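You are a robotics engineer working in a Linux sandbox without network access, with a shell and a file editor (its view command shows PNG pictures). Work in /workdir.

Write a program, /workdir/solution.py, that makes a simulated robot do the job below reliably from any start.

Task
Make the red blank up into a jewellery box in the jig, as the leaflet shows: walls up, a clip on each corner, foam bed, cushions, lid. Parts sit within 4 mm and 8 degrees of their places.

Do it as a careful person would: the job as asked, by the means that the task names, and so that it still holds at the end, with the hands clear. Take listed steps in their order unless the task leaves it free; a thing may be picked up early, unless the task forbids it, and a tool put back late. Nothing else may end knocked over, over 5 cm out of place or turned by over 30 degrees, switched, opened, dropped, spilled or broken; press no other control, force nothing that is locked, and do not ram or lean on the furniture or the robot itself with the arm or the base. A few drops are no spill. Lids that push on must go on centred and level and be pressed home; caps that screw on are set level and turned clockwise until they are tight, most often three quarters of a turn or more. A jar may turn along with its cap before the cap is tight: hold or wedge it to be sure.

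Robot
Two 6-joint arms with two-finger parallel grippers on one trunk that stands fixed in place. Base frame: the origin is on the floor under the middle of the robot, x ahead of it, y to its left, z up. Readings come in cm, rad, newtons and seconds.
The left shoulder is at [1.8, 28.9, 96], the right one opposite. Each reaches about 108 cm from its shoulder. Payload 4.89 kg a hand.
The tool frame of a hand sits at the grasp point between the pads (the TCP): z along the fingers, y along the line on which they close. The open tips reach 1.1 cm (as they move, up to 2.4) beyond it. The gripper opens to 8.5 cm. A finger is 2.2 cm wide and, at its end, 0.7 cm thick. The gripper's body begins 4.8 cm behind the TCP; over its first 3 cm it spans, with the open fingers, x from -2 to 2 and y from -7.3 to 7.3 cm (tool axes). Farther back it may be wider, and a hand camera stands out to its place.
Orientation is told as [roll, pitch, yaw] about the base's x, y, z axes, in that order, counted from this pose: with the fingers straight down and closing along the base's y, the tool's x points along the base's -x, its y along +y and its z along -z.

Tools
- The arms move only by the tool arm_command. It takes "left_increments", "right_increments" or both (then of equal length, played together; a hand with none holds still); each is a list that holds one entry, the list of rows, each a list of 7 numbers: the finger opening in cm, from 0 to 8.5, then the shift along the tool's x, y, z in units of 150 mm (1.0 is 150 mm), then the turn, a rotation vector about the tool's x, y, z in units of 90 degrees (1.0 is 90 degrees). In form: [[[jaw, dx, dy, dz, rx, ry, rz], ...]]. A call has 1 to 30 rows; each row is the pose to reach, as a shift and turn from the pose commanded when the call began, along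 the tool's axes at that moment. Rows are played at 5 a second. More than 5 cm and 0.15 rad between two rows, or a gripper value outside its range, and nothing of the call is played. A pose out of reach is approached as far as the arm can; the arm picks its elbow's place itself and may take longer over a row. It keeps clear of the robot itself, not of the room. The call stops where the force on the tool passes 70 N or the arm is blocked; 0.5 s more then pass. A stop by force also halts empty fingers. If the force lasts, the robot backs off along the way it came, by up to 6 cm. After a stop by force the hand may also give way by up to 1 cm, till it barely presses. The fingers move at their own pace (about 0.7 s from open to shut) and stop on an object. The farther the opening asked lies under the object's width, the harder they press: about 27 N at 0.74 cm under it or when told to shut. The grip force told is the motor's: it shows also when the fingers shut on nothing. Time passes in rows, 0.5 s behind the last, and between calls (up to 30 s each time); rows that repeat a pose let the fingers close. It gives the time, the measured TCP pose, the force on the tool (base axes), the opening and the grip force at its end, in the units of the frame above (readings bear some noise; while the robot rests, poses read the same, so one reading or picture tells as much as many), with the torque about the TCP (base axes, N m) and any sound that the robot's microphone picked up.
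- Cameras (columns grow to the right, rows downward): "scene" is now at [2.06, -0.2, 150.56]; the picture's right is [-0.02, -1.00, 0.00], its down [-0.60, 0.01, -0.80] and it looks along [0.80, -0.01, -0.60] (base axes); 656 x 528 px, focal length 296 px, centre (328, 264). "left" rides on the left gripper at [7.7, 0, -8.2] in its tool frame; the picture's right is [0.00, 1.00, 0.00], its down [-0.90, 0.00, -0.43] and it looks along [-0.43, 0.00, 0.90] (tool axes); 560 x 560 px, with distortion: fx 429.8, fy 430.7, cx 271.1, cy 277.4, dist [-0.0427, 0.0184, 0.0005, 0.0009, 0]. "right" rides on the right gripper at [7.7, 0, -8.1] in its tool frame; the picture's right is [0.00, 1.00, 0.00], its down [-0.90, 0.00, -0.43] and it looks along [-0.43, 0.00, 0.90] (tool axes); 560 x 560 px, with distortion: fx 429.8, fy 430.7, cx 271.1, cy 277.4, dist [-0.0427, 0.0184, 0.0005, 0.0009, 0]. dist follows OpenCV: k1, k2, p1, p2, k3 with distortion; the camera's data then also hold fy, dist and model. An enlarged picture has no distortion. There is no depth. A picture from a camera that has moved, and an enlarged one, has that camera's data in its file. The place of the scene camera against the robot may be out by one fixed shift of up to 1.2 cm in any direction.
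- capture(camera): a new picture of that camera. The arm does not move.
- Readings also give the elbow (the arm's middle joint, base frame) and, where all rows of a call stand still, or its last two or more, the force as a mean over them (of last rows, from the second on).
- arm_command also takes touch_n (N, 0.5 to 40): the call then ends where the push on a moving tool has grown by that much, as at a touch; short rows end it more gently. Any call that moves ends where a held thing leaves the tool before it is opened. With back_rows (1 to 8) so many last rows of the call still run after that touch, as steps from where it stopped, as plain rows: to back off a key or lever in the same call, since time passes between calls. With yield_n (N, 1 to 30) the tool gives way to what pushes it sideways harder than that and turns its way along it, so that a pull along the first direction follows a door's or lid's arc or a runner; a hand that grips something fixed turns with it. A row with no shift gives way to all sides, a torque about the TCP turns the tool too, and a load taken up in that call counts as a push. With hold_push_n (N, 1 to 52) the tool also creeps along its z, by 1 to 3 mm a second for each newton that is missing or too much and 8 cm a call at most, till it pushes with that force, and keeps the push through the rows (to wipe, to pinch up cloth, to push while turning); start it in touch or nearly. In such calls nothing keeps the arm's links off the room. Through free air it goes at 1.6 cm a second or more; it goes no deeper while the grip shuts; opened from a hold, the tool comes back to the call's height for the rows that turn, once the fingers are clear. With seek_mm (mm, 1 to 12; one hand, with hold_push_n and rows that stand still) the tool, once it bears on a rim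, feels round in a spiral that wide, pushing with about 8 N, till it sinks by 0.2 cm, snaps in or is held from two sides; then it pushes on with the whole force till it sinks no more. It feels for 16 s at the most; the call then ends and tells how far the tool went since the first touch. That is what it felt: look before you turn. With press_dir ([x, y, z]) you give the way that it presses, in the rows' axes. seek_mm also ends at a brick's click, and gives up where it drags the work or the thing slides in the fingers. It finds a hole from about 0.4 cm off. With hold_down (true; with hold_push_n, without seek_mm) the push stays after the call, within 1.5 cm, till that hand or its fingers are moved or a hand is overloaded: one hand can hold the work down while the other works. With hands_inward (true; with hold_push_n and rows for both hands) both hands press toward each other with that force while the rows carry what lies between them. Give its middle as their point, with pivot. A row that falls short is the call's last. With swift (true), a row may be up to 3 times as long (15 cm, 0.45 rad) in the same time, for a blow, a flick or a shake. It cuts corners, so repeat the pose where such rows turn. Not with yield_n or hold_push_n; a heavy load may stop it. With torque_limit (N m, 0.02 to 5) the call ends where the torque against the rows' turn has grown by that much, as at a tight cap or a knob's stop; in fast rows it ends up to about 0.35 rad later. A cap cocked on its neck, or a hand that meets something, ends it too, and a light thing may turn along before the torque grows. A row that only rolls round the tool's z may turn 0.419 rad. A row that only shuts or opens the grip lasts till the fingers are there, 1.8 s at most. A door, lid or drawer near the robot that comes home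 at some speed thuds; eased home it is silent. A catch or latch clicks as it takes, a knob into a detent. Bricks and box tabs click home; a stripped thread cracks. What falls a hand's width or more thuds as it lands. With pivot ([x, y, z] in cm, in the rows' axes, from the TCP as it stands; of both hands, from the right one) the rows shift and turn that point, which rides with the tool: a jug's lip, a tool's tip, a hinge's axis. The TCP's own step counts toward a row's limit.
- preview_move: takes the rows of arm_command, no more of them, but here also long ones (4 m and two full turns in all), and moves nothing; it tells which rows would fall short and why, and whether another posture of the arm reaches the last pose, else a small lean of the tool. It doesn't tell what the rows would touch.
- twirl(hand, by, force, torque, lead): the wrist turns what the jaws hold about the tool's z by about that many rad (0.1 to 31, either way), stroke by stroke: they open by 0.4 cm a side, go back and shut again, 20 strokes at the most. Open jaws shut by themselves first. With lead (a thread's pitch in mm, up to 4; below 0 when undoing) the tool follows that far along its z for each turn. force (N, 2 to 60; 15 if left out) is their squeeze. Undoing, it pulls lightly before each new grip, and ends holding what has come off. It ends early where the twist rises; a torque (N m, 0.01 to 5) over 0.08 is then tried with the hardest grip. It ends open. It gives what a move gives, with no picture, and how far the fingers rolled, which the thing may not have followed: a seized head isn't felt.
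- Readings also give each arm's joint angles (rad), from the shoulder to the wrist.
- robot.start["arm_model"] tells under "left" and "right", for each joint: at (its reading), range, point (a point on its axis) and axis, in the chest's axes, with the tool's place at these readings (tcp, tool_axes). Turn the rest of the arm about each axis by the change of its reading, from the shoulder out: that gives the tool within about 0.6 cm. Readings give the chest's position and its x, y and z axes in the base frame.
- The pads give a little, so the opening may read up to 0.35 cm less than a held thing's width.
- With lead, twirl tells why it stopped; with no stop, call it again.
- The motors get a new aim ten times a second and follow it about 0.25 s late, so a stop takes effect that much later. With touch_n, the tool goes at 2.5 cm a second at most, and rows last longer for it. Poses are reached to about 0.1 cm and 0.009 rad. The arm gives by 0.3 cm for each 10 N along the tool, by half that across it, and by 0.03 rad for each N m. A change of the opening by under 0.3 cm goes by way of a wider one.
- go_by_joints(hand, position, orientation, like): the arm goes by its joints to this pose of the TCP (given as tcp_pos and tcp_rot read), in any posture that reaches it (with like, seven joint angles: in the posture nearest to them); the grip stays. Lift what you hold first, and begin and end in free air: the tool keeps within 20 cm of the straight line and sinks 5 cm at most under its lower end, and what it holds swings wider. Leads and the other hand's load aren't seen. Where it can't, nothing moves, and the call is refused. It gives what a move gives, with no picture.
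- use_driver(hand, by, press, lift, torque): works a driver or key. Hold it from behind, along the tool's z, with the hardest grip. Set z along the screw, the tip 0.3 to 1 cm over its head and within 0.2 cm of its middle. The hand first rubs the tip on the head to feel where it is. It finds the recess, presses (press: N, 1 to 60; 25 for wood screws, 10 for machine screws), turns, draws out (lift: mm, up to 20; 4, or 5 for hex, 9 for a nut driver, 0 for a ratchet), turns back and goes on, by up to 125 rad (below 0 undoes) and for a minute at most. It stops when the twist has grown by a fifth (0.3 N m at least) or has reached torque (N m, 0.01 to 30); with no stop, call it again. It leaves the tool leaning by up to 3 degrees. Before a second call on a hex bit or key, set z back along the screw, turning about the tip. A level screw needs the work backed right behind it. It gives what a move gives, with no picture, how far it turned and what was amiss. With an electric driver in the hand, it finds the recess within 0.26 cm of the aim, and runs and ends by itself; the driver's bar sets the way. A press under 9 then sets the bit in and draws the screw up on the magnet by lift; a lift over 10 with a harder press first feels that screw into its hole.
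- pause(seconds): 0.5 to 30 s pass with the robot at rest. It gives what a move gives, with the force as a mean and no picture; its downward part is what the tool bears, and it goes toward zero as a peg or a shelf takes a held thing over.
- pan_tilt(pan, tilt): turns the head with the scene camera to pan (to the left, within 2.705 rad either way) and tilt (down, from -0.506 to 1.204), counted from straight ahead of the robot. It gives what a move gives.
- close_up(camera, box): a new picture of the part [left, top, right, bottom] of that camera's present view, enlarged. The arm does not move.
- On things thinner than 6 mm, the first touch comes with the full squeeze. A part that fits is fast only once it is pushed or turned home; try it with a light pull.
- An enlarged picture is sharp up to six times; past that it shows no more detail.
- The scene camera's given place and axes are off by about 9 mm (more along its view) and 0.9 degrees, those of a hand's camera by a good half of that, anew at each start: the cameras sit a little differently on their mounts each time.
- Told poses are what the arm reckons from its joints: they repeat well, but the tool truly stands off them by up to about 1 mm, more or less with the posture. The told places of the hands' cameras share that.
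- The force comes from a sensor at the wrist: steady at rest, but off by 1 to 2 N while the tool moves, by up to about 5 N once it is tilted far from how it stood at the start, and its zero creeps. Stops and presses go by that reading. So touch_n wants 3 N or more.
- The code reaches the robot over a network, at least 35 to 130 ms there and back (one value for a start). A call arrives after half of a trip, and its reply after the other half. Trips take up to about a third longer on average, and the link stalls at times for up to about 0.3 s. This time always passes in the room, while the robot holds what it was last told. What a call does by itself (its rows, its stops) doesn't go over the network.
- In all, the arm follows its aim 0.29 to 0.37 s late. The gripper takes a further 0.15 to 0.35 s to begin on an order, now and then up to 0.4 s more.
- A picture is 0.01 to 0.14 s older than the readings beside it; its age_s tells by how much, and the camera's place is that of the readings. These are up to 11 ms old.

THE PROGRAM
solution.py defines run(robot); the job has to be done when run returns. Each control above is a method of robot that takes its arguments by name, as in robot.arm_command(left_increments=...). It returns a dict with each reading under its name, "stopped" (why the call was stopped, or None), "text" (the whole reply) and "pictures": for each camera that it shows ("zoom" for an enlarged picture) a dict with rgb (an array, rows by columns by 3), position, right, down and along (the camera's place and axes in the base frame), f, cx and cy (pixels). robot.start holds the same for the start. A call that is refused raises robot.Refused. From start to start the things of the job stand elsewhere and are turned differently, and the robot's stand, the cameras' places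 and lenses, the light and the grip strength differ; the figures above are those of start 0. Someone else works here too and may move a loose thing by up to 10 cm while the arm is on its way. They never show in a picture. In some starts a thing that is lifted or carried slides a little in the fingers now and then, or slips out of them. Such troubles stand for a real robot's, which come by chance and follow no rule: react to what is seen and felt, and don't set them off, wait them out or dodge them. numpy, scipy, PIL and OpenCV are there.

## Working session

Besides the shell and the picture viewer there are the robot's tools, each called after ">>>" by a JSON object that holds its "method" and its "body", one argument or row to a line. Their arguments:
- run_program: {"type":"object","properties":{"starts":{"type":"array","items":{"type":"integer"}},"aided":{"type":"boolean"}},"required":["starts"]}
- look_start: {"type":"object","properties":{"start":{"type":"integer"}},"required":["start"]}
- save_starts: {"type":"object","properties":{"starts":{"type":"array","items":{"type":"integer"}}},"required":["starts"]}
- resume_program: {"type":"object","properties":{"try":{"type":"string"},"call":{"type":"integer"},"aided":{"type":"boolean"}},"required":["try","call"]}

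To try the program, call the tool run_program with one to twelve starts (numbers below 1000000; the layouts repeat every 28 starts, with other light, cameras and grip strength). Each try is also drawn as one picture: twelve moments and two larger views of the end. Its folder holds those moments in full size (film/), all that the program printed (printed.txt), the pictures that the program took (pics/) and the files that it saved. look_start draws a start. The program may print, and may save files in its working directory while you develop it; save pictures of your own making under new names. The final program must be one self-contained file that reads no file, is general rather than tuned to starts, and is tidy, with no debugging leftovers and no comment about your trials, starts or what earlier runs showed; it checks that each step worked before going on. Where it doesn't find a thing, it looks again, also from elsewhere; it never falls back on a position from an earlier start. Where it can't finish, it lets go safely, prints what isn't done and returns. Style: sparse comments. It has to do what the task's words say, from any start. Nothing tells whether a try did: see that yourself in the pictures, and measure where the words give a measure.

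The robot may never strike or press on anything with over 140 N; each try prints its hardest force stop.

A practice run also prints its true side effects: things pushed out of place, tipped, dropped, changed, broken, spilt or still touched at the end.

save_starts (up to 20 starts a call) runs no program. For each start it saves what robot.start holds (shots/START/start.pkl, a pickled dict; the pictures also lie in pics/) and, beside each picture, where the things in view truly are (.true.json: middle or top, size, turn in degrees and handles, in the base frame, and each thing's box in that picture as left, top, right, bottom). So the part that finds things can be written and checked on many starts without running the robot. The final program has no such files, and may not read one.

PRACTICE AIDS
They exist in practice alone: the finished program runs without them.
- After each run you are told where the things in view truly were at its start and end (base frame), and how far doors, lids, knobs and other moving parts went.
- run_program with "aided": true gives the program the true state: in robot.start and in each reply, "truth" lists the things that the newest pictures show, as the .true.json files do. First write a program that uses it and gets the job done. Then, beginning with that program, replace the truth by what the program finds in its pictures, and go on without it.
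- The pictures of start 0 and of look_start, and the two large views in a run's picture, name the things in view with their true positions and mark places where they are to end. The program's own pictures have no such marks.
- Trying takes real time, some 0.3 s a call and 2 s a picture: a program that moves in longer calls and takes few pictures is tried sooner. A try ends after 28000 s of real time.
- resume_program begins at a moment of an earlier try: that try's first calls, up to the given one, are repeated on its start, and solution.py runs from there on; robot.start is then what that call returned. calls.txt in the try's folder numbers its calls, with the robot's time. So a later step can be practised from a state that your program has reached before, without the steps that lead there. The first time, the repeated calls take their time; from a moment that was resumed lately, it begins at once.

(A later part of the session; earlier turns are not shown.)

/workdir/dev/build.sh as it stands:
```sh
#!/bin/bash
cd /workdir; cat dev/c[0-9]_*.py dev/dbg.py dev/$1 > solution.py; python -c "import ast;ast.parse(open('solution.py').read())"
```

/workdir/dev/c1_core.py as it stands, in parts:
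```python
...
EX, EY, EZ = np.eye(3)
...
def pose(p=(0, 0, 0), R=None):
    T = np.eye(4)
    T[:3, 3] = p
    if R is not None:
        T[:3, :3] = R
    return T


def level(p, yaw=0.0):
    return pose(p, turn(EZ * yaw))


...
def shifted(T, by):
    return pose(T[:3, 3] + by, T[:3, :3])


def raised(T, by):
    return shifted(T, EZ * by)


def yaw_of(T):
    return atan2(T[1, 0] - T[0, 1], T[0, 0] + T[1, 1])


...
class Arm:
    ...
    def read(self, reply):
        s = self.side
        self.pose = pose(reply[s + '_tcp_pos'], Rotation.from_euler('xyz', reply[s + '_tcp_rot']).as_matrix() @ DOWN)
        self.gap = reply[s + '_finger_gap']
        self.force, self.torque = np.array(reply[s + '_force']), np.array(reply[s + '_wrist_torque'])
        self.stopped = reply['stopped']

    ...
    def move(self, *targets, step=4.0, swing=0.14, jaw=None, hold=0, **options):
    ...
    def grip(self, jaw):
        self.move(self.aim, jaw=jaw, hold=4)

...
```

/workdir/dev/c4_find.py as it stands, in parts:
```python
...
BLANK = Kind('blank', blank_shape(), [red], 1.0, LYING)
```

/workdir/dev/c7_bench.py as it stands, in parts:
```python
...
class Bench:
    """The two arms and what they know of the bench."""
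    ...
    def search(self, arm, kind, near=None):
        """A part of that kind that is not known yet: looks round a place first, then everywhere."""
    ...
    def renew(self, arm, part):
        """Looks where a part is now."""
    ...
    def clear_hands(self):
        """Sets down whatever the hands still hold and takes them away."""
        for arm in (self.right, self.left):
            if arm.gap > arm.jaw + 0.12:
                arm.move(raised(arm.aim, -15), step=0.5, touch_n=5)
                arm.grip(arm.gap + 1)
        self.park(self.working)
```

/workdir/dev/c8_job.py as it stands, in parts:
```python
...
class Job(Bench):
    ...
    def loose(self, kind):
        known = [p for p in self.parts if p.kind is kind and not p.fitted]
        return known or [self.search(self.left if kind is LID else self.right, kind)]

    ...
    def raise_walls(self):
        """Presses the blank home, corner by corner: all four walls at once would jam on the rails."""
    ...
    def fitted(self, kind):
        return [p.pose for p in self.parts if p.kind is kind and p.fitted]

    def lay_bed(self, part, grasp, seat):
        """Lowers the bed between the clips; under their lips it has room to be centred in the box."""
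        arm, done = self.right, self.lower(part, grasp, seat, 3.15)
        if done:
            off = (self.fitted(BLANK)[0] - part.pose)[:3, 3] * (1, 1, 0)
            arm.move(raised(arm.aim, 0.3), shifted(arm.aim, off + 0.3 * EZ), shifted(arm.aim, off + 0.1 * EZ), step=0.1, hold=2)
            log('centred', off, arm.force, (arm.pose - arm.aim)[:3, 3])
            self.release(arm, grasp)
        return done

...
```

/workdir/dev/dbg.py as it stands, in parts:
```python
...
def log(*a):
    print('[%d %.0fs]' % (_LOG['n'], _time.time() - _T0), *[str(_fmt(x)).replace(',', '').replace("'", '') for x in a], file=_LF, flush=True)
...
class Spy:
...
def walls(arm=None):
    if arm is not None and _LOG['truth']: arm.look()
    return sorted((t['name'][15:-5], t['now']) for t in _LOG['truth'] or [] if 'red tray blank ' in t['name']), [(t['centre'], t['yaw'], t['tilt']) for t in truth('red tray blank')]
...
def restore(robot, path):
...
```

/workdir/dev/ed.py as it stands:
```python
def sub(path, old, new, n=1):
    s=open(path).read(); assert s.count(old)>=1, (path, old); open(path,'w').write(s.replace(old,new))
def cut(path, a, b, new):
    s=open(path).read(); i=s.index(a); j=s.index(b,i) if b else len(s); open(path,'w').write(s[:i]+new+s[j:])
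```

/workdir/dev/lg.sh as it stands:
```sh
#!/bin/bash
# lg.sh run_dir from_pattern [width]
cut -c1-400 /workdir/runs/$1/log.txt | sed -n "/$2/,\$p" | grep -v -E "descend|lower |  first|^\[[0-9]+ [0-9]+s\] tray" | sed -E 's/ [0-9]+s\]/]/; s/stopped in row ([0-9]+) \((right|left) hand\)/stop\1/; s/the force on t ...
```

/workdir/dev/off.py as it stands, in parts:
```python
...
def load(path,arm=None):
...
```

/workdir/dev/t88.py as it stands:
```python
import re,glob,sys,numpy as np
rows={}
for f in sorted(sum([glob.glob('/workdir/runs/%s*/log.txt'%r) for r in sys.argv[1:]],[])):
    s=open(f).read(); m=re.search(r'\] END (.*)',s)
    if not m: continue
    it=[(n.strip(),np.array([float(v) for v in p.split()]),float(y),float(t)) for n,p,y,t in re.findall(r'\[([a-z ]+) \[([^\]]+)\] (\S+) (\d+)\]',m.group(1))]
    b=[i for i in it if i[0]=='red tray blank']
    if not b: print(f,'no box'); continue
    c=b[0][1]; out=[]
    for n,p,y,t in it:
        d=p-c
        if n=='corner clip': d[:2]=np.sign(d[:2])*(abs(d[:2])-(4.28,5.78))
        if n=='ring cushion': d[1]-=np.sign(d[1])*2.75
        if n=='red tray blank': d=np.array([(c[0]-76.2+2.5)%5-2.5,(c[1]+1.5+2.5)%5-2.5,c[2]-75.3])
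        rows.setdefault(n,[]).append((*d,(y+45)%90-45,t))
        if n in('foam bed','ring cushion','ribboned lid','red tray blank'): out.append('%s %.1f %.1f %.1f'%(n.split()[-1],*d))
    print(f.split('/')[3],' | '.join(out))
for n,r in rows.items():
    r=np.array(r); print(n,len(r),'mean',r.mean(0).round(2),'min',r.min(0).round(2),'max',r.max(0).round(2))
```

>>> {"method": "run_program", "body": {
  "starts": [215,243,201,202,218,219,196,200,204,206,220,223],
  "aided": true
}}

```text
start 215: the program ran to its end; ended at 1425 s after 597 calls; force stops 1, the hardest at 70 N; side effects: none; picture: runs/026_start215/film.png
truly, at the start (base frame, cm): red tray blank middle [74.2, 9.0, 77.1], turned -90.0 degrees; corner clip middle [63.5, -8.1, 75.2], turned -9.0 degrees; corner clip middle [90.0, -4.9, 73.5], turned 172.0 degrees; corner clip middle [86.8, -13.2, 74.0], turned 84.0 degrees; corner clip middle [70.8, -28.4, 75.2], turned -49.0 degrees; foam bed middle [77.2, -43.0, 75.2], turned 149.0 degrees; ring cushion middle [89.5, -27.7, 75.5], turned 58.0 degrees; ring cushion middle [64.2, -44.2, 75.7], turned 34.0 degrees; ribboned lid middle [82.3, 32.4, 75.8], turned -83.0 degrees; red tray blank left wall middle [74.2, 17.0, 77.1], turned to -0.0 degrees (shut 90.0, open 0.0); red tray blank near wall middle [67.7, 9.0, 77.1], turned to -0.0 degrees (shut 90.0, open 0.0); red tray blank far wall middle [80.7, 9.0, 77.1], turned to -0.0 degrees (shut 90.0, open 0.0); red tray blank right wall middle [74.2, 1.0, 77.1], turned to -0.0 degrees (shut 90.0, open 0.0); small packing box middle [95.5, -46.0, 76.5], turned -90.0 degrees; front left blank near short wall middle [88.5, 20.6, 73.1], turned to 0.0 degrees (shut 0.0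, open 90.0); forming jig middle [76.2, -11.5, 75.7], turned -90.0 degrees
truly, at the end (base frame, cm): red tray blank middle [76.3, -11.5, 75.3], turned -90.0 degrees; corner clip middle [80.5, -17.3, 77.7], turned -90.0 degrees; corner clip middle [71.9, -5.7, 77.7], turned 90.0 degrees; ribboned lid middle [76.2, -11.5, 79.0], turned 90.0 degrees
truly, parts that move: red tray blank left wall turns from 90 (shut) to 0 (open) degrees: -0 at the start, -0 to 89.9 on the way, 88.1 at the end; red tray blank near wall turns from 90 (shut) to 0 (open) degrees: -0 at the start, -0 to 89.9 on the way, 86.2 at the end; red tray blank far wall turns from 90 (shut) to 0 (open) degrees: -0 at the start, -0 to 90.5 on the way, 87.8 at the end; red tray blank right wall turns from 90 (shut) to 0 (open) degrees: -0 at the start, -0 to 88.3 on the way, 86.6 at the end; front left blank near short wall turns from 0 (shut) to 90 (open) degrees: 0 at the start, 0 to 0 on the way, 0 at the end; front right blank near short wall turns from 0 (shut) to 90 (open) degrees: 0 at the start, 0 to 0 on the way, 0 at the end; front right blank right long wall turns from 0 (shut) to 90 (open) degrees: 0 at the start, 0 to 0 on the way, 0 at the end; front left blank left long wall turns from 0 (shut) to 90 (open) degrees: 0 at the start, 0 to 0 on the way, 0 at the end
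The box is made up.

start 243: the program ran to its end; ended at 1461 s after 635 calls; force stops 1, the hardest at 70 N; side effects: none; picture: runs/026_start243/film.png
truly, at the start (base frame, cm): red tray blank middle [74.2, 9.0, 77.1], turned -90.0 degrees; corner clip middle [63.5, -8.1, 75.2], turned -9.0 degrees; corner clip middle [86.8, -13.2, 74.0], turned 84.0 degrees; corner clip middle [70.8, -28.4, 75.2], turned -49.0 degrees; foam bed middle [77.2, -43.0, 75.2], turned 149.0 degrees; ring cushion middle [89.5, -27.7, 75.5], turned 58.0 degrees; ring cushion middle [64.2, -44.2, 75.7], turned 34.0 degrees; ribboned lid middle [82.3, 32.4, 75.8], turned -83.0 degrees; forming jig middle [76.2, -11.5, 75.7], turned -90.0 degrees; plywood board middle [74.2, -9.0, 75.0], turned -90.0 degrees; red tray blank near wall middle [67.7, 9.0, 77.1], turned to -0.0 degrees (shut 90.0, open 0.0); red tray blank right wall middle [74.2, 1.0, 77.1], turned to -0.0 degrees (shut 90.0, open 0.0); red tray blank left wall middle [74.2, 17.0, 77.1], turned to -0.0 degrees (shut 90.0, open 0.0); maroon box lid middle [94.0, -26.0, 73.8], turned -93.0 degrees; taped tray middle [94.0, -11.5, 73.9], turned -86.0 degrees
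truly, at the end (base frame, cm): red tray blank middle [76.3, -11.5, 75.3], turned -90.0 degrees; corner clip middle [80.5, -5.7, 77.7], turned 0.0 degrees; corner clip middle [71.9, -17.3, 77.7], turned 180.0 degrees; ribboned lid middle [76.2, -11.5, 79.0], turned 90.0 degrees
truly, parts that move: red tray blank near wall turns from 90 (shut) to 0 (open) degrees: -0 at the start, -0 to 89.9 on the way, 85.4 at the end; red tray blank right wall turns from 90 (shut) to 0 (open) degrees: -0 at the start, -0 to 89.5 on the way, 87.4 at the end; red tray blank left wall turns from 90 (shut) to 0 (open) degrees: -0 at the start, -0 to 88.6 on the way, 87.4 at the end; red tray blank far wall turns from 90 (shut) to 0 (open) degrees: -0 at the start, -0 to 89.2 on the way, 88.4 at the end; front right blank near short wall turns from 0 (shut) to 90 (open) degrees: 0 at the start, 0 to 0 on the way, 0 at the end; front right blank right long wall turns from 0 (shut) to 90 (open) degrees: 0 at the start, 0 to 0 on the way, 0 at the end; front left blank near short wall turns from 0 (shut) to 90 (open) degrees: 0 at the start, 0 to 0 on the way, 0 at the end; front left blank left long wall turns from 0 (shut) to 90 (open) degrees: 0 at the start, 0 to 0 on the way, 0 at the end
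The box is made up.

start 201: the program ran to its end; ended at 1214 s after 529 calls; force stops 0; side effects: none; picture: runs/026_start201/film.png
truly, at the start (base frame, cm): red tray blank middle [79.2, 14.0, 77.1], turned -90.0 degrees; corner clip middle [87.1, -34.3, 75.2], turned 93.0 degrees; corner clip middle [69.0, -16.1, 75.2], turned -52.0 degrees; corner clip middle [92.4, -18.3, 74.4], turned 124.0 degrees; corner clip middle [71.0, -10.6, 75.2], turned 59.0 degrees; foam bed middle [79.2, -37.5, 75.2], turned -90.0 degrees; ring cushion middle [70.1, -39.1, 75.7], turned -14.0 degrees; ring cushion middle [76.8, -49.6, 74.8], turned 80.0 degrees; ribboned lid middle [74.4, 33.5, 76.1], turned 108.0 degrees; red tray blank near wall middle [72.7, 14.0, 77.1], turned to -0.0 degrees (shut 90.0, open 0.0); red tray blank left wall middle [79.2, 22.0, 77.1], turned to -0.0 degrees (shut 90.0, open 0.0); red tray blank far wall middle [85.7, 14.0, 77.1], turned to -0.0 degrees (shut 90.0, open 0.0); red tray blank right wall middle [79.2, 6.0, 77.1], turned to -0.0 degrees (shut 90.0, open 0.0); front left blank near short wall middle [93.5, 25.6, 73.1], turned to 0.0 degrees (shut 0.0, open 90.0); plywood board middle [79.2, -4.0, 75.0], turned -90.0 degrees; front right blank near short wall middle [93.5, 9.4, 73.1], turned to 0.0 degrees (shut 0.0, open 90.0)
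truly, at the end (base frame, cm): red tray blank middle [81.3, -6.5, 75.3], turned -90.0 degrees; ribboned lid middle [81.2, -6.5, 79.0], turned 90.0 degrees; kitchen scale middle [30.0, -67.6, 72.9], turned 180.0 degrees
truly, parts that move: red tray blank near wall turns from 90 (shut) to 0 (open) degrees: -0 at the start, -0 to 89.7 on the way, 85.6 at the end; red tray blank left wall turns from 90 (shut) to 0 (open) degrees: -0 at the start, -0 to 89.1 on the way, 87.8 at the end; red tray blank far wall turns from 90 (shut) to 0 (open) degrees: -0 at the start, -0 to 90.5 on the way, 88.4 at the end; red tray blank right wall turns from 90 (shut) to 0 (open) degrees: -0 at the start, -0 to 88 on the way, 86.7 at the end; front left blank near short wall turns from 0 (shut) to 90 (open) degrees: 0 at the start, 0 to 0 on the way, 0 at the end; front right blank near short wall turns from 0 (shut) to 90 (open) degrees: 0 at the start, 0 to 0 on the way, 0 at the end; front right blank right long wall turns from 0 (shut) to 90 (open) degrees: 0 at the start, 0 to 0 on the way, 0 at the end; front left blank left long wall turns from 0 (shut) to 90 (open) degrees: 0 at the start, 0 to 0 on the way, 0 at the end
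The box is made up.

start 202: the program ran to its end; ended at 1241 s after 536 calls; force stops 0; side effects: none; picture: runs/026_start202/film.png
truly, at the start (base frame, cm): red tray blank middle [79.2, 9.0, 77.1], turned -90.0 degrees; corner clip middle [71.4, -13.4, 75.2], turned 136.0 degrees; corner clip middle [68.0, -27.1, 74.4], turned 71.0 degrees; corner clip middle [81.4, -45.9, 75.2], turned 137.0 degrees; corner clip middle [70.0, -44.9, 75.2], turned 150.0 degrees; foam bed middle [83.0, -33.3, 75.2], turned 94.0 degrees; ring cushion middle [92.9, -20.1, 76.0], turned 128.0 degrees; ring cushion middle [94.7, -29.6, 75.6], turned 133.0 degrees; ribboned lid middle [85.4, 26.8, 76.1], turned 171.0 degrees; red tray blank near wall middle [72.7, 9.0, 77.1], turned to -0.0 degrees (shut 90.0, open 0.0); red tray blank left wall middle [79.2, 17.0, 77.1], turned to -0.0 degrees (shut 90.0, open 0.0); red tray blank right wall middle [79.2, 1.0, 77.1], turned to -0.0 degrees (shut 90.0, open 0.0); red tray blank far wall middle [85.7, 9.0, 77.1], turned to -0.0 degrees (shut 90.0, open 0.0); plywood board middle [79.2, -9.0, 75.0], turned -90.0 degrees; front left blank near short wall middle [93.5, 20.7, 73.1], turned to 0.0 degrees (shut 0.0, open 90.0)
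truly, at the end (base frame, cm): red tray blank middle [81.3, -11.5, 75.3], turned -90.0 degrees; ribboned lid middle [81.2, -11.6, 79.0], turned 90.0 degrees; kitchen scale middle [30.0, -72.6, 72.9], turned 180.0 degrees
truly, parts that move: red tray blank near wall turns from 90 (shut) to 0 (open) degrees: -0 at the start, -0 to 90.2 on the way, 85.8 at the end; red tray blank left wall turns from 90 (shut) to 0 (open) degrees: -0 at the start, -0 to 89.1 on the way, 89 at the end; red tray blank right wall turns from 90 (shut) to 0 (open) degrees: -0 at the start, -0 to 88.6 on the way, 86 at the end; red tray blank far wall turns from 90 (shut) to 0 (open) degrees: -0 at the start, -0 to 89.8 on the way, 88 at the end; front left blank near short wall turns from 0 (shut) to 90 (open) degrees: 0 at the start, 0 to 0 on the way, 0 at the end; front right blank near short wall turns from 0 (shut) to 90 (open) degrees: 0 at the start, 0 to 0 on the way, 0 at the end; front right blank right long wall turns from 0 (shut) to 90 (open) degrees: 0 at the start, 0 to 0 on the way, 0 at the end; front left blank left long wall turns from 0 (shut) to 90 (open) degrees: 0 at the start, 0 to 0 on the way, 0 at the end
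The box is made up.

start 218: the program ran to its end; ended at 1167 s after 508 calls; force stops 0; side effects: none; picture: runs/026_start218/film.png
truly, at the start (base frame, cm): red tray blank middle [84.2, 9.0, 77.1], turned -90.0 degrees; corner clip middle [74.9, -23.9, 75.2], turned -87.0 degrees; corner clip middle [103.9, -26.8, 74.4], turned -53.0 degrees; corner clip middle [93.4, -22.8, 75.2], turned -163.0 degrees; foam bed middle [79.7, -44.0, 75.2], turned 51.0 degrees; ring cushion middle [73.0, -18.0, 75.7], turned -4.0 degrees; ring cushion middle [82.1, -32.9, 75.7], turned 86.0 degrees; ribboned lid middle [86.2, 30.1, 76.1], turned 129.0 degrees; forming jig middle [86.2, -11.5, 75.7], turned -90.0 degrees; red tray blank near wall middle [77.7, 9.0, 77.1], turned to -0.0 degrees (shut 90.0, open 0.0); plywood board middle [84.2, -9.0, 75.0], turned -90.0 degrees; red tray blank left wall middle [84.2, 17.0, 77.1], turned to -0.0 degrees (shut 90.0, open 0.0); red tray blank right wall middle [84.2, 1.0, 77.1], turned to -0.0 degrees (shut 90.0, open 0.0)
truly, at the end (base frame, cm): red tray blank middle [86.3, -11.5, 75.3], turned -90.0 degrees; ring cushion middle [86.0, -14.3, 76.7], turned 90.0 degrees; ribboned lid middle [86.2, -11.5, 79.0], turned -90.0 degrees; kitchen scale tare button middle [29.5, -64.0, 73.9], slid to -0.0 (shut 0.0, open 0.2); kitchen scale middle [35.0, -72.6, 72.9], turned 180.0 degrees
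truly, parts that move: red tray blank near wall turns from 90 (shut) to 0 (open) degrees: -0 at the start, -0 to 89.9 on the way, 86.5 at the end; red tray blank left wall turns from 90 (shut) to 0 (open) degrees: -0 at the start, -0 to 88.8 on the way, 88.2 at the end; red tray blank right wall turns from 90 (shut) to 0 (open) degrees: -0 at the start, -0 to 88.2 on the way, 86.4 at the end; red tray blank far wall turns from 90 (shut) to 0 (open) degrees: -0 at the start, -0 to 89.7 on the way, 87.5 at the end; front right blank near short wall turns from 0 (shut) to 90 (open) degrees: 0 at the start, 0 to 0 on the way, 0 at the end; front right blank right long wall turns from 0 (shut) to 90 (open) degrees: 0 at the start, 0 to 0 on the way, 0 at the end; front left blank near short wall turns from 0 (shut) to 90 (open) degrees: 0 at the start, 0 to 0 on the way, 0 at the end; front left blank left long wall turns from 0 (shut) to 90 (open) degrees: 0 at the start, 0 to 0 on the way, 0 at the end
The box is made up.

start 219: the program ran to its end; ended at 1206 s after 526 calls; force stops 1, the hardest at 70 N; side effects: none; picture: runs/026_start219/film.png
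truly, at the start (base frame, cm): red tray blank middle [84.2, 19.0, 77.1], turned -90.0 degrees; corner clip middle [84.2, -16.9, 75.2], turned 97.0 degrees; corner clip middle [88.0, -23.6, 75.2], turned -98.0 degrees; corner clip middle [75.8, -1.7, 75.2], turned -56.0 degrees; corner clip middle [86.3, -42.2, 73.8], turned 152.0 degrees; foam bed middle [84.2, -32.5, 75.2], turned -90.0 degrees; ring cushion middle [74.2, -9.0, 75.7], turned 178.0 degrees; ring cushion middle [98.6, -6.3, 76.1], turned -28.0 degrees; ribboned lid middle [83.6, 44.6, 75.9], turned 105.0 degrees; red tray blank near wall middle [77.7, 19.0, 77.1], turned to -0.0 degrees (shut 90.0, open 0.0); red tray blank left wall middle [84.2, 27.0, 77.1], turned to -0.0 degrees (shut 90.0, open 0.0); red tray blank right wall middle [84.2, 11.0, 77.1], turned to -0.0 degrees (shut 90.0, open 0.0); red tray blank far wall middle [90.7, 19.0, 77.1], turned to -0.0 degrees (shut 90.0, open 0.0); plywood board middle [84.2, 1.0, 75.0], turned -90.0 degrees; forming jig middle [86.2, -1.5, 75.7], turned -90.0 degrees
truly, at the end (base frame, cm): red tray blank middle [86.3, -1.5, 75.3], turned -90.0 degrees; corner clip middle [81.9, -7.3, 77.7], turned -180.0 degrees; ring cushion middle [86.2, 1.2, 76.7], turned -90.0 degrees; ring cushion middle [86.1, -4.4, 76.7], turned -90.0 degrees; ribboned lid middle [86.2, -1.6, 79.0], turned -90.0 degrees; kitchen scale tare button middle [29.5, -54.0, 73.9], slid to -0.0 (shut 0.0, open 0.2); kitchen scale middle [35.0, -62.6, 72.9], turned 180.0 degrees
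truly, parts that move: red tray blank near wall turns from 90 (shut) to 0 (open) degrees: -0 at the start, -0 to 89.3 on the way, 86.1 at the end; red tray blank left wall turns from 90 (shut) to 0 (open) degrees: -0 at the start, -0 to 88.8 on the way, 88.4 at the end; red tray blank right wall turns from 90 (shut) to 0 (open) degrees: -0 at the start, -0 to 89 on the way, 86.3 at the end; red tray blank far wall turns from 90 (shut) to 0 (open) degrees: -0 at the start, -0 to 90 on the way, 87.9 at the end; front right blank near short wall turns from 0 (shut) to 90 (open) degrees: 0 at the start, 0 to 0 on the way, 0 at the end; front right blank right long wall turns from 0 (shut) to 90 (open) degrees: 0 at the start, 0 to 0 on the way, 0 at the end; kitchen scale tare button slides from 0 (shut) to 2 (open) mm: -0 at the start, -0 to -0 on the way, -0 at the end; front left blank near short wall turns from 0 (shut) to 90 (open) degrees: 0 at the start, 0 to 0 on the way, 0 at the end
The box is made up.

start 196: the program ran to its end; ended at 1233 s after 526 calls; force stops 0; side effects: none; picture: runs/026_start196/film.png
truly, at the start (base frame, cm): red tray blank middle [84.2, 9.0, 77.1], turned -90.0 degrees; corner clip middle [70.9, -11.7, 73.8], turned -165.0 degrees; corner clip middle [93.6, -39.7, 75.2], turned 28.0 degrees; corner clip middle [75.5, -4.3, 75.2], turned -116.0 degrees; corner clip middle [86.1, -26.1, 75.2], turned -93.0 degrees; foam bed middle [80.3, -45.8, 75.2], turned 110.0 degrees; ring cushion middle [99.5, -34.2, 75.0], turned 103.0 degrees; ring cushion middle [87.4, -31.8, 75.7], turned 104.0 degrees; ribboned lid middle [84.5, 31.0, 76.1], turned -173.0 degrees; red tray blank near wall middle [77.7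, 9.0, 77.1], turned to -0.0 degrees (shut 90.0, open 0.0); red tray blank left wall middle [84.2, 17.0, 77.1], turned to -0.0 degrees (shut 90.0, open 0.0)
truly, at the end (base frame, cm): red tray blank middle [86.3, -11.5, 75.3], turned -90.0 degrees; corner clip middle [81.9, -17.3, 77.7], turned -180.0 degrees; corner clip middle [81.9, -5.8, 77.7], turned 90.0 degrees; ribboned lid middle [86.2, -11.6, 79.0], turned -90.0 degrees; kitchen scale tare button middle [29.5, -64.0, 73.9], slid to -0.0 (shut 0.0, open 0.2); kitchen scale middle [35.0, -72.6, 72.9], turned 180.0 degrees
truly, parts that move: red tray blank near wall turns from 90 (shut) to 0 (open) degrees: -0 at the start, -0 to 92 on the way, 86.4 at the end; red tray blank left wall turns from 90 (shut) to 0 (open) degrees: -0 at the start, -0 to 90.1 on the way, 88.1 at the end; red tray blank right wall turns from 90 (shut) to 0 (open) degrees: -0 at the start, -0 to 89.1 on the way, 86.7 at the end; red tray blank far wall turns from 90 (shut) to 0 (open) degrees: -0 at the start, -0 to 91.1 on the way, 87.4 at the end; front right blank near short wall turns from 0 (shut) to 90 (open) degrees: 0 at the start, 0 to 0 on the way, 0 at the end; front right blank right long wall turns from 0 (shut) to 90 (open) degrees: 0 at the start, 0 to 0 on the way, 0 at the end; front left blank near short wall turns from 0 (shut) to 90 (open) degrees: 0 at the start, 0 to 0 on the way, 0 at the end; kitchen scale tare button slides from 0 (shut) to 2 (open) mm: -0 at the start, -0 to -0 on the way, -0 at the end
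The box is made up.

start 200: the program ran to its end; ended at 1451 s after 604 calls; force stops 0; side effects: none; picture: runs/026_start200/film.png
truly, at the start (base frame, cm): red tray blank middle [79.2, 19.0, 77.1], turned -90.0 degrees; corner clip middle [88.7, -31.6, 75.2], turned 1.0 degrees; corner clip middle [81.4, -24.8, 75.2], turned 73.0 degrees; corner clip middle [95.1, -5.2, 74.4], turned -129.0 degrees; foam bed middle [75.9, -39.8, 75.2], turned 32.0 degrees; ring cushion middle [88.8, -16.5, 75.7], turned 103.0 degrees; ring cushion middle [70.2, -20.6, 75.7], turned -92.0 degrees; ribboned lid middle [81.5, 44.8, 75.9], turned 133.0 degrees; red tray blank near wall middle [72.7, 19.0, 77.1], turned to -0.0 degrees (shut 90.0, open 0.0); red tray blank left wall middle [79.2, 27.0, 77.1], turned to -0.0 degrees (shut 90.0, open 0.0); red tray blank right wall middle [79.2, 11.0, 77.1], turned to -0.0 degrees (shut 90.0, open 0.0); red tray blank far wall middle [85.7, 19.0, 77.1], turned to -0.0 degrees (shut 90.0, open 0.0)
truly, at the end (base frame, cm): red tray blank middle [81.3, -1.5, 75.3], turned -90.0 degrees; corner clip middle [85.5, -7.3, 77.7], turned -90.0 degrees; ribboned lid middle [81.2, -1.5, 79.0], turned -90.0 degrees; kitchen scale middle [30.0, -62.6, 72.9], turned 180.0 degrees
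truly, parts that move: red tray blank near wall turns from 90 (shut) to 0 (open) degrees: -0 at the start, -0 to 90.2 on the way, 85.8 at the end; red tray blank left wall turns from 90 (shut) to 0 (open) degrees: -0 at the start, -0 to 89.1 on the way, 88.9 at the end; red tray blank right wall turns from 90 (shut) to 0 (open) degrees: -0 at the start, -0 to 87.2 on the way, 85.8 at the end; red tray blank far wall turns from 90 (shut) to 0 (open) degrees: -0 at the start, -0 to 91.2 on the way, 88.4 at the end; front right blank near short wall turns from 0 (shut) to 90 (open) degrees: 0 at the start, 0 to 0 on the way, 0 at the end; front right blank right long wall turns from 0 (shut) to 90 (open) degrees: 0 at the start, 0 to 0 on the way, 0 at the end; front left blank near short wall turns from 0 (shut) to 90 (open) degrees: 0 at the start, 0 to 0 on the way, 0 at the end; kitchen scale tare button slides from 0 (shut) to 2 (open) mm: -0 at the start, -0 to -0 on the way, -0 at the end
The box is made up.

start 204: the program ran to its end; ended at 1220 s after 543 calls; force stops 1, the hardest at 70 N; side effects: none; picture: runs/026_start204/film.png
truly, at the start (base frame, cm): red tray blank middle [84.2, 9.0, 77.1], turned -90.0 degrees; corner clip middle [75.6, -13.7, 75.2], turned 25.0 degrees; corner clip middle [72.9, -22.1, 74.1], turned -26.0 degrees; corner clip middle [95.0, -36.9, 75.2], turned 66.0 degrees; foam bed middle [78.1, -43.5, 75.2], turned -155.0 degrees; ring cushion middle [79.7, -30.5, 75.7], turned 100.0 degrees; ring cushion middle [99.2, -29.6, 75.8], turned -51.0 degrees; ribboned lid middle [90.2, 29.2, 76.1], turned -154.0 degrees; red tray blank left wall middle [84.2, 17.0, 77.1], turned to -0.0 degrees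 (shut 90.0, open 0.0); red tray blank near wall middle [77.7, 9.0, 77.1], turned to -0.0 degrees (shut 90.0, open 0.0); red tray blank far wall middle [90.7, 9.0, 77.1], turned to -0.0 degrees (shut 90.0, open 0.0); red tray blank right wall middle [84.2, 1.0, 77.1], turned to -0.0 degrees (shut 90.0, open 0.0); front left blank near short wall middle [98.5, 20.6, 73.1], turned to 0.0 degrees (shut 0.0, open 90.0); batch card middle [102.0, 39.0, 73.1], turned -90.0 degrees; front left blank left long wall middle [104.7, 27.0, 73.1], turned to 0.0 degrees (shut 0.0, open 90.0); box blank middle [105.0, 21.0, 73.1], turned -87.0 degrees
truly, at the end (base frame, cm): red tray blank middle [86.3, -11.5, 75.3], turned -90.0 degrees; ribboned lid middle [86.2, -11.5, 79.0], turned -90.0 degrees; kitchen scale tare button middle [29.5, -64.0, 73.9], slid to -0.0 (shut 0.0, open 0.2); kitchen scale middle [35.0, -72.6, 72.9], turned 180.0 degrees
truly, parts that move: red tray blank left wall turns from 90 (shut) to 0 (open) degrees: -0 at the start, -0 to 89.3 on the way, 88.8 at the end; red tray blank near wall turns from 90 (shut) to 0 (open) degrees: -0 at the start, -0 to 89.7 on the way, 85.7 at the end; red tray blank far wall turns from 90 (shut) to 0 (open) degrees: -0 at the start, -0 to 90.6 on the way, 88.3 at the end; red tray blank right wall turns from 90 (shut) to 0 (open) degrees: -0 at the start, -0 to 87.6 on the way, 85.8 at the end; front left blank near short wall turns from 0 (shut) to 90 (open) degrees: 0 at the start, 0 to 0 on the way, 0 at the end; front left blank left long wall turns from 0 (shut) to 90 (open) degrees: 0 at the start, 0 to 0 on the way, 0 at the end; front right blank near short wall turns from 0 (shut) to 90 (open) degrees: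 0 at the start, 0 to 0 on the way, 0 at the end; front right blank right long wall turns from 0 (shut) to 90 (open) degrees: 0 at the start, 0 to 0 on the way, 0 at the end
The box is made up.

start 206: the program ran to its end; ended at 1350 s after 590 calls; force stops 0; side effects: none; picture: runs/026_start206/film.png
truly, at the start (base frame, cm): red tray blank middle [84.2, 14.0, 77.1], turned -90.0 degrees; corner clip middle [76.7, -1.7, 75.2], turned 98.0 degrees; corner clip middle [100.9, -19.3, 74.3], turned 162.0 degrees; corner clip middle [72.9, -14.9, 74.4], turned 63.0 degrees; corner clip middle [92.4, -32.7, 75.2], turned -18.0 degrees; foam bed middle [77.7, -42.1, 75.2], turned -159.0 degrees; ring cushion middle [81.2, -26.8, 75.7], turned 177.0 degrees; ring cushion middle [93.9, -24.0, 75.7], turned -102.0 degrees; ribboned lid middle [78.0, 36.6, 76.1], turned -75.0 degrees; red tray blank near wall middle [77.7, 14.0, 77.1], turned to -0.0 degrees (shut 90.0, open 0.0); red tray blank left wall middle [84.2, 22.0, 77.1], turned to -0.0 degrees (shut 90.0, open 0.0); red tray blank right wall middle [84.2, 6.0, 77.1], turned to -0.0 degrees (shut 90.0, open 0.0); red tray blank far wall middle [90.7, 14.0, 77.1], turned to -0.0 degrees (shut 90.0, open 0.0); forming jig middle [86.2, -6.5, 75.7], turned -90.0 degrees; plywood board middle [84.2, -4.0, 75.0], turned -90.0 degrees; front left blank near short wall middle [98.5, 25.6, 73.1], turned to 0.0 degrees (shut 0.0, open 90.0)
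truly, at the end (base frame, cm): red tray blank middle [86.3, -6.5, 75.3], turned -90.0 degrees; corner clip middle [81.9, -12.3, 77.7], turned -180.0 degrees; ribboned lid middle [86.2, -6.5, 79.0], turned 90.0 degrees; kitchen scale tare button middle [29.5, -59.0, 73.9], slid to -0.0 (shut 0.0, open 0.2); kitchen scale middle [35.0, -67.6, 72.9], turned 180.0 degrees
truly, parts that move: red tray blank near wall turns from 90 (shut) to 0 (open) degrees: -0 at the start, -0 to 89.3 on the way, 85.4 at the end; red tray blank left wall turns from 90 (shut) to 0 (open) degrees: -0 at the start, -0 to 89.7 on the way, 88.9 at the end; red tray blank right wall turns from 90 (shut) to 0 (open) degrees: -0 at the start, -0 to 87.6 on the way, 85.9 at the end; red tray blank far wall turns from 90 (shut) to 0 (open) degrees: -0 at the start, -0 to 91.7 on the way, 88.7 at the end; front left blank near short wall turns from 0 (shut) to 90 (open) degrees: 0 at the start, 0 to 0 on the way, 0 at the end; front right blank near short wall turns from 0 (shut) to 90 (open) degrees: 0 at the start, 0 to 0 on the way, 0 at the end; front right blank right long wall turns from 0 (shut) to 90 (open) degrees: 0 at the start, 0 to 0 on the way, 0 at the end; front left blank left long wall turns from 0 (shut) to 90 (open) degrees: 0 at the start, 0 to 0 on the way, 0 at the end
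The box is made up.

start 220: the program ran to its end; ended at 1480 s after 605 calls; force stops 0; side effects: none; picture: runs/026_start220/film.png
truly, at the start (base frame, cm): red tray blank middle [79.2, 19.0, 77.1], turned -90.0 degrees; corner clip middle [69.4, 7.5, 75.2], turned 156.0 degrees; corner clip middle [79.1, -19.9, 75.2], turned -175.0 degrees; corner clip middle [89.7, -25.8, 75.0], turned -95.0 degrees; corner clip middle [68.1, -22.4, 74.1], turned -179.0 degrees; foam bed middle [82.6, -37.2, 75.2], turned 140.0 degrees; ring cushion middle [94.4, -19.2, 75.9], turned 72.0 degrees; ring cushion middle [98.1, -1.2, 75.0], turned -22.0 degrees; ribboned lid middle [76.8, 39.5, 76.1], turned 170.0 degrees; red tray blank near wall middle [72.7, 19.0, 77.1], turned to -0.0 degrees (shut 90.0, open 0.0); red tray blank left wall middle [79.2, 27.0, 77.1], turned to -0.0 degrees (shut 90.0, open 0.0); red tray blank right wall middle [79.2, 11.0, 77.1], turned to -0.0 degrees (shut 90.0, open 0.0); red tray blank far wall middle [85.7, 19.0, 77.1], turned to -0.0 degrees (shut 90.0, open 0.0); forming jig middle [81.2, -1.5, 75.7], turned -90.0 degrees; plywood board middle [79.2, 1.0, 75.0], turned -90.0 degrees
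truly, at the end (base frame, cm): red tray blank middle [81.3, -1.5, 75.3], turned -90.0 degrees; corner clip middle [76.9, -7.3, 77.7], turned -180.0 degrees; ribboned lid middle [81.2, -1.5, 79.0], turned -90.0 degrees; kitchen scale middle [30.0, -62.6, 72.9], turned 180.0 degrees; kitchen scale tare button middle [24.5, -54.0, 73.9], slid to -0.0 (shut 0.0, open 0.2)
truly, parts that move: red tray blank near wall turns from 90 (shut) to 0 (open) degrees: -0 at the start, -0 to 89.3 on the way, 85.9 at the end; red tray blank left wall turns from 90 (shut) to 0 (open) degrees: -0 at the start, -0 to 91.1 on the way, 88.9 at the end; red tray blank right wall turns from 90 (shut) to 0 (open) degrees: -0 at the start, -0 to 87.8 on the way, 85.8 at the end; red tray blank far wall turns from 90 (shut) to 0 (open) degrees: -0 at the start, -0 to 89.7 on the way, 87.9 at the end; front right blank near short wall turns from 0 (shut) to 90 (open) degrees: 0 at the start, 0 to 0 on the way, 0 at the end; front right blank right long wall turns from 0 (shut) to 90 (open) degrees: 0 at the start, 0 to 0 on the way, 0 at the end; kitchen scale tare button slides from 0 (shut) to 2 (open) mm: -0 at the start, -0 to -0 on the way, -0 at the end; front left blank near short wall turns from 0 (shut) to 90 (open) degrees: 0 at the start, 0 to 0 on the way, 0 at the end
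The box is made up.

start 223: the program ran to its end; ended at 1139 s after 499 calls; force stops 1, the hardest at 70 N; side effects: none; picture: runs/026_start223/film.png
truly, at the start (base frame, cm): red tray blank middle [84.2, 4.0, 77.1], turned -90.0 degrees; corner clip middle [90.5, -28.7, 75.2], turned 27.0 degrees; corner clip middle [97.9, -29.0, 74.0], turned -3.0 degrees; corner clip middle [73.1, -10.7, 75.2], turned -2.0 degrees; corner clip middle [76.1, -29.9, 75.2], turned -109.0 degrees; foam bed middle [83.6, -51.5, 75.2], turned 91.0 degrees; ring cushion middle [99.5, -7.3, 74.5], turned 107.0 degrees; ring cushion middle [97.7, -35.1, 75.9], turned -66.0 degrees; ribboned lid middle [90.7, 26.0, 75.9], turned 123.0 degrees; red tray blank near wall middle [77.7, 4.0, 77.1], turned to -0.0 degrees (shut 90.0, open 0.0); red tray blank left wall middle [84.2, 12.0, 77.1], turned to -0.0 degrees (shut 90.0, open 0.0)
truly, at the end (base frame, cm): red tray blank middle [86.3, -16.5, 75.3], turned -90.0 degrees; ribboned lid middle [86.2, -16.5, 79.0], turned -90.0 degrees; kitchen scale tare button middle [29.5, -69.0, 73.9], slid to -0.0 (shut 0.0, open 0.2)
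truly, parts that move: red tray blank near wall turns from 90 (shut) to 0 (open) degrees: -0 at the start, -0 to 89.6 on the way, 86.6 at the end; red tray blank left wall turns from 90 (shut) to 0 (open) degrees: -0 at the start, -0 to 89.6 on the way, 87.6 at the end; red tray blank right wall turns from 90 (shut) to 0 (open) degrees: -0 at the start, -0 to 88.2 on the way, 87.1 at the end; red tray blank far wall turns from 90 (shut) to 0 (open) degrees: -0 at the start, -0 to 90.2 on the way, 87.3 at the end; front right blank near short wall turns from 0 (shut) to 90 (open) degrees: 0 at the start, 0 to 0 on the way, 0 at the end; front right blank right long wall turns from 0 (shut) to 90 (open) degrees: -0 at the start, -0 to -0 on the way, 0 at the end; front left blank near short wall turns from 0 (shut) to 90 (open) degrees: 0 at the start, 0 to 0 on the way, 0 at the end; front left blank left long wall turns from 0 (shut) to 90 (open) degrees: 0 at the start, 0 to 0 on the way, 0 at the end
The box is made up.
```

```bash
cd /workdir/dev; python3 t88.py 026; cd ../runs; grep -h centred 026*/log.txt | cut -c1-120; for r in 026_start*; do echo == $r; ../dev/lg.sh $r "." 170 | grep -E "stop|drag|draw|FAIL|travel|ASTRAY|pinch" | grep -v -E "gap [0-9.]+ [2-4][0-9]\.[0-9] stop[0-9]+: touch"; done
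```

```text
026_start196 blank 0.1 0.0 0.0 | bed -0.1 0.0 0.9 | cushion 0.0 0.1 1.4 | cushion -0.1 0.2 1.4 | lid -0.1 -0.1 3.7
026_start200 blank 0.1 0.0 0.0 | bed -0.1 0.0 0.9 | cushion -0.2 -0.0 1.4 | cushion -0.1 -0.0 1.4 | lid -0.1 0.0 3.7
026_start201 blank 0.1 0.0 0.0 | bed -0.2 0.0 0.9 | cushion -0.2 0.1 1.4 | cushion -0.2 0.1 1.4 | lid -0.1 0.0 3.7
026_start202 blank 0.1 0.0 0.0 | bed -0.2 -0.1 0.9 | cushion -0.3 0.1 1.4 | cushion -0.2 -0.1 1.4 | lid -0.1 -0.1 3.7
026_start204 blank 0.1 0.0 0.0 | bed -0.1 0.0 0.9 | cushion -0.2 0.1 1.4 | cushion -0.2 0.1 1.4 | lid -0.1 0.0 3.7
026_start206 blank 0.1 0.0 0.0 | bed -0.2 0.0 0.9 | cushion -0.2 -0.1 1.4 | cushion -0.2 -0.0 1.4 | lid -0.1 0.0 3.7
026_start215 blank 0.1 0.0 0.0 | bed -0.2 -0.1 0.9 | cushion -0.2 -0.2 1.4 | cushion -0.2 -0.1 1.4 | lid -0.1 0.0 3.7
026_start218 blank 0.1 0.0 0.0 | bed -0.2 0.0 0.9 | cushion -0.3 -0.1 1.4 | cushion -0.1 0.1 1.4 | lid -0.1 0.0 3.7
026_start219 blank 0.1 0.0 0.0 | bed -0.1 -0.1 0.9 | cushion -0.1 -0.0 1.4 | cushion -0.2 -0.2 1.4 | lid -0.1 -0.1 3.7
026_start220 blank 0.1 0.0 0.0 | bed -0.1 0.0 0.9 | cushion -0.2 -0.0 1.4 | cushion -0.1 0.0 1.4 | lid -0.1 0.0 3.7
026_start223 blank 0.1 0.0 0.0 | bed -0.2 0.0 0.9 | cushion -0.2 -0.1 1.4 | cushion -0.3 -0.1 1.4 | lid -0.1 0.0 3.7
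026_start243 blank 0.1 0.0 0.0 | bed -0.1 0.0 0.9 | cushion -0.1 -0.1 1.4 | cushion -0.1 -0.1 1.4 | lid -0.1 0.0 3.7
red tray blank 12 mean [0.1 0.  0.  0.  0. ] min [0.1 0.  0.  0.  0. ] max [0.1 0.  0.  0.  0. ]
corner clip 44 mean [-0.09 -0.03  2.4   0.02  0.  ] min [-0.12 -0.08  2.4   0.    0.  ] max [-0.02  0.02  2.4   1.    0.  ]
foam bed 12 mean [-0.15 -0.02  0.9  -0.17  0.  ] min [-0.2 -0.1  0.9 -1.   0. ] max [-0.1  0.   0.9  0.   0. ]
ring cushion 24 mean [-0.17 -0.01  1.4  -0.04  0.  ] min [-0.3  -0.15  1.4  -1.    0.  ] max [0.   0.15 1.4  1.   0.  ]
ribboned lid 12 mean [-0.1  -0.02  3.7   0.    0.  ] min [-0.1 -0.1  3.7  0.   0. ] max [-0.1  0.   3.7  0.   0. ]
[397 891s] centred [0.079 0.017 -0.0] [0.7 -0.2 4.4] [0.021 0.028 0.203]
[488 1211s] centred [-0.001 -0.029 -0.0] [-0.2 -0.1 4.6] [0.044 0.01 0.158]
[397 907s] centred [0.071 0.012 -0.0] [0.0 0.0 4.7] [-0.084 0.02 0.165]
[377 848s] centred [0.114 -0.095 -0.0] [0.4 1.0 2.1] [-0.024 -0.005 0.09]
[413 942s] centred [0.027 -0.074 -0.0] [-1.2 -0.4 4.0] [-0.018 0.063 0.176]
[475 1124s] centred [-0.045 0.007 -0.0] [-1.0 -0.2 3.9] [-0.005 0.003 0.08]
[483 1132s] centred [0.067 -0.022 -0.0] [-1.3 0.0 5.0] [-0.065 0.029 0.208]
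[393 891s] centred [0.026 -0.04 -0.0] [0.2 -0.2 4.8] [-0.001 0.018 0.198]
[367 824s] centred [-0.007 -0.03 -0.0] [-0.3 -0.9 3.4] [0.025 -0.035 0.168]
[456 1089s] centred [0.058 0.023 -0.0] [-0.3 -0.3 4.0] [0.052 -0.004 0.178]
[384 882s] centred [0.085 -0.034 -0.0] [0.3 0.5 4.0] [-0.006 -0.0 0.188]
[486 1132s] centred [0.06 0.007 -0.0] [-0.5 -0.5 4.8] [0.029 -0.016 0.18]
== 026_start196
[155] pinch 1.19 0 -5.05 1 0.44 0.44
[478]    travel 0.30 0.01
== 026_start200
[170]    left [73.7 8.59 81.46] [-0.03 -0.52 -2.49] F [-1.7 -0.7 0.0] gap 0.0 22.7 stop7: the held thing left the tool; the commanded pose is now the measu []
[241] pinch 1.19 0 -5.05 1 0.44 0.44
== 026_start201
[135] pinch 1.2 0 5.05 1 0.44 0.44
[295]    right [69.78 -11.0 77.84] [0.00 -0.00 1.03] F [-0.2 -0.3 1.2] gap 1.52 0.1 stop8: touch
== 026_start202
[137] pinch 1.19 0 5.05 1 0.44 0.44
[374]    right [81.09 -11.36 78.29] [0.00 0.00 -0.00] F [-0.4 0.9 0.9] gap 1.8 16.2 stop17: touch
[442]    travel 0.30 0.00
[472]    right [81.14 -10.68 84.6] [-0.00 -0.08 -1.51] F [0.3 0.6 0.5] gap 1.4 0.1 stop21: the held thing left the tool; the commanded pose is now the mea []
== 026_start204
[151] pinch 1.19 0 -5.05 1 0.44 0.44
[221]    right [86.85 -11.09 77.84] [0.00 -0.04 0.20] F [-1.8 0.6 3.5] gap 0.0 32.3 stop3: the force on the tool passed its limit at 70 N (the readings are []
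[514]    travel 0.35 0.00
== 026_start206
[112] drag 0.43 [3.57 -2.73 0.0] 1.2 0.38 [-1.2 -0.85 -0.02]
[115] dragged [-0.1 1.3 0.5] [3.40 -2.84 -0.26]
[132]    right [97.12 -26.81 82.63] [0.03 -0.28 0.42] F [0.7 0.8 0.4] gap 0.0 22.0 stop10: the held thing left the tool; the commanded pose is now the mea []
[144] drag 0.12 [0.86 2.07 0.0] 0.35 0.33 [-0.51 -1.2 -0.8]
[146]    right [103.18 -27.87 77.34] [0.00 -0.32 0.00] F [0.1 1.2 1.0] gap 0.0 19.0 stop9: touch
[147] dragged [-0.5 0.3 3.4] [0.88 2.06 -0.13]
[240] pinch 1.19 0 -5.05 1 0.44 0.44
[590]    travel 0.32 0.00
== 026_start215
[112] draw tray 0.27 [1.99 0.13 0.00] [-3.42 -5.28 3.43] 0.17
[244] pinch 1.18 0 -5.05 1 0.44 0.44
[311]    right [76.86 -11.05 77.79] [0.0 -0.04 0.23] F [-1.4 0.1 4.8] gap 0.0 24.6 stop3: the force on the tool passed its limit at 70 N (the readings are []
== 026_start218
[152] pinch 1.19 0 5.05 1 0.44 0.44
== 026_start219
[107]    travel 0.35 0.00
[112] pinch 1.28 0 5.05 1 0.44 0.44
[173]    right [86.92 -0.75 77.87] [0.00 -0.03 0.31] F [-1.3 -0.8 3.3] gap 0.0 19.3 stop3: the force on the tool passed its limit at 70 N (the readings are []
== 026_start220
[151] pinch 1.19 0 -5.05 1 0.44 0.44
[247]    right [74.41 -24.9 82.58] [-0.00 0.00 -1.76] F [-0.2 -0.2 -0.2] gap 0.0 28.7 stop8: the held thing left the tool; the commanded pose is now the meas []
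== 026_start223
[152] pinch 1.18 0 -5.05 1 0.44 0.44
[210]    right [86.97 -16.04 77.82] [0.00 -0.02 0.14] F [-0.6 -0.2 4.4] gap 0.0 28.8 stop1: the force on the tool passed its limit at 70 N (the readings are []
== 026_start243
[113] draw tray 0.27 [1.99 0.14 0.00] [-3.42 -5.28 3.43] 0.17
[245] pinch 1.19 0 -5.05 1 0.44 0.44
[312]    right [76.78 -10.99 77.79] [0.00 -0.04 0.22] F [-0.6 0.0 4.4] gap 0.0 24.2 stop3: the force on the tool passed its limit at 70 N (the readings are []
[534]    right [84.43 -19.82 84.54] [-0.02 -0.04 -0.33] F [-0.9 -0.4 0.8] gap 2.76 0.1 stop8: the held thing left the tool; the commanded pose is now the meas []
[535]    travel 0.31 0.00
[550]    right [83.73 -19.15 84.27] [-0.01 -0.08 -0.3] F [-0.7 -1.1 -1.2] gap 3.07 0.0 stop8: the held thing left the tool; the commanded pose is now the meas []
```

```bash
cd /workdir/dev; cat > /tmp/p.py <<'E'
exec(open('ed.py').read())
cut('c8_job.py',"            off = (self.fitted(BLANK)[0] - part.pose)","            log('centred'","""            off, rest = (self.fitted(BLANK)[0] - part.pose)[:3, 3] * (1, 1, 0), raised(arm.aim, (arm.pose - arm.aim)[2, 3])
            arm.move(raised(rest, 0.25), shifted(rest, off + 0.25 * EZ), shifted(rest, off), step=0.1, hold=2)
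""")
E
python3 /tmp/p.py; cat > t89.py <<'E'
import pickle,glob,re,numpy as np,os,sys
names=['corner clip','ring cushion','foam bed','ribboned lid','red tray blank']
for run in sorted(glob.glob('/workdir/runs/02[0-9]*')):
    lg=open(run+'/log.txt').read() if os.path.exists(run+'/log.txt') else ''
    grips=[int(m) for m in re.findall(r'\[(\d+) \d+s\] (?:gripped|dragged|pinch)',lg)]
    hits=[]
    for f in sorted(glob.glob(run+'/*_take.pkl')+glob.glob(run+'/*_inspect.pkl')):
        d=pickle.load(open(f,'rb')); n=int(os.path.basename(f)[:4])
        if n<108: continue
        nm={'clip':0,'cushion':1,'foam bed':2,'lid':3,'blank':4}[d['kind']]
        p=d['T'][:3,3] if 'T' in d else d['point']
        t=d['truth'] or []
        if isinstance(t,dict): t=t['things']
        ts=[np.linalg.norm((np.array(x['centre'])-p)[:2]) for x in t if x['name']==names[nm]]
        dist=min(ts) if ts else 99
        if dist>1.5:
            last=max([g for g in grips if g<n],default=0)
            slip=bool(re.search(r'\[(%s) \d+s\].*left the tool'%'|'.join(str(k) for k in range(n-12,n)),lg))
            hits.append('%s@%d %s %.1f%s'%(os.path.basename(f)[5:9],n,d['kind'],dist,' slip' if slip else ' (grip %d ago)'%(n-last)))
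    if hits: print(os.path.basename(run),'; '.join(hits))
E
python3 t89.py
```

```text
020_start61 insp@348 cushion 9.4 (grip 8 ago)
020_start68 insp@450 cushion 62.7 (grip 75 ago); insp@492 cushion 41.8 (grip 117 ago)
020_start78 insp@391 cushion 9.3 (grip 23 ago)
022_start112 take@275 clip 7.9 (grip 32 ago); insp@281 clip 7.9 (grip 38 ago)
022_start116 insp@514 lid 8.1 (grip 24 ago)
022_start123 take@337 clip 5.3 (grip 31 ago); insp@343 clip 7.9 (grip 37 ago)
023_start136 insp@396 foam bed 7.1 (grip 42 ago)
023_start139 insp@482 foam bed 1.6 slip
024_start126 insp@377 cushion 9.7 (grip 23 ago)
024_start132 insp@133 blank 2.0 (grip 15 ago)
024_start152 take@241 clip 6.6 (grip 81 ago); insp@247 clip 6.6 (grip 87 ago); insp@521 lid 2.0 slip
024_start153 insp@388 foam bed 5.3 (grip 31 ago)
024_start159 insp@616 cushion 6.0 (grip 8 ago)
026_start201 insp@303 clip 3.1 (grip 41 ago)
026_start202 insp@482 lid 4.3 slip; insp@488 lid 7.4 (grip 17 ago); insp@512 lid 3.8 (grip 41 ago)
026_start219 insp@394 cushion 7.9 (grip 8 ago)
```

```bash
cd /workdir/dev; ls ../runs/026_start219/*.ckp; cat > e_8.py <<'E'

def run(robot):
    robot = Spy(robot)
    b = restore(robot, sorted(__import__('glob').glob('/workdir/runs/026_start219/*_survey.ckp'))[0])
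    b.working = b.left
    blank = b.loose(BLANK)[0]
    b.renew(b.right, blank)
    VAR = 'B'
    if VAR == 'B':
        T = level(blank.pose[:3, 3], yaw_of(blank.pose))
        arm = b.right
        # carry it off centre and let go
        orig = Bench.travel
        def tr(self, arm, target, ground, load=np.zeros((0, 3)), **k):
            if len(load) and not getattr(self, 'once', 0):
                self.once = 1
                arm.move(shifted(arm.aim, (-4.5, 5, 0.5)), step=1, hold=1)
                arm.grip(3); arm.move(shifted(arm.aim, -4 * arm.aim[:3, 2])); arm.grip(0)
                return False
            return orig(self, arm, target, ground, load, **k)
        Bench.travel = tr
    try:
        b.raise_walls(); log('DONE', walls(b.right))
    except Exception:
        log('FAILED', __import__('traceback').format_exc())
    b.clear_hands()
E
./build.sh e_8.py
```

```text
../runs/026_start219/0105_survey.ckp
../runs/026_start219/0187_walls.ckp
../runs/026_start219/0346_clips.ckp
../runs/026_start219/0375_foambed.ckp
../runs/026_start219/0474_cushions.ckp
../runs/026_start219/0525_lid.ckp
```

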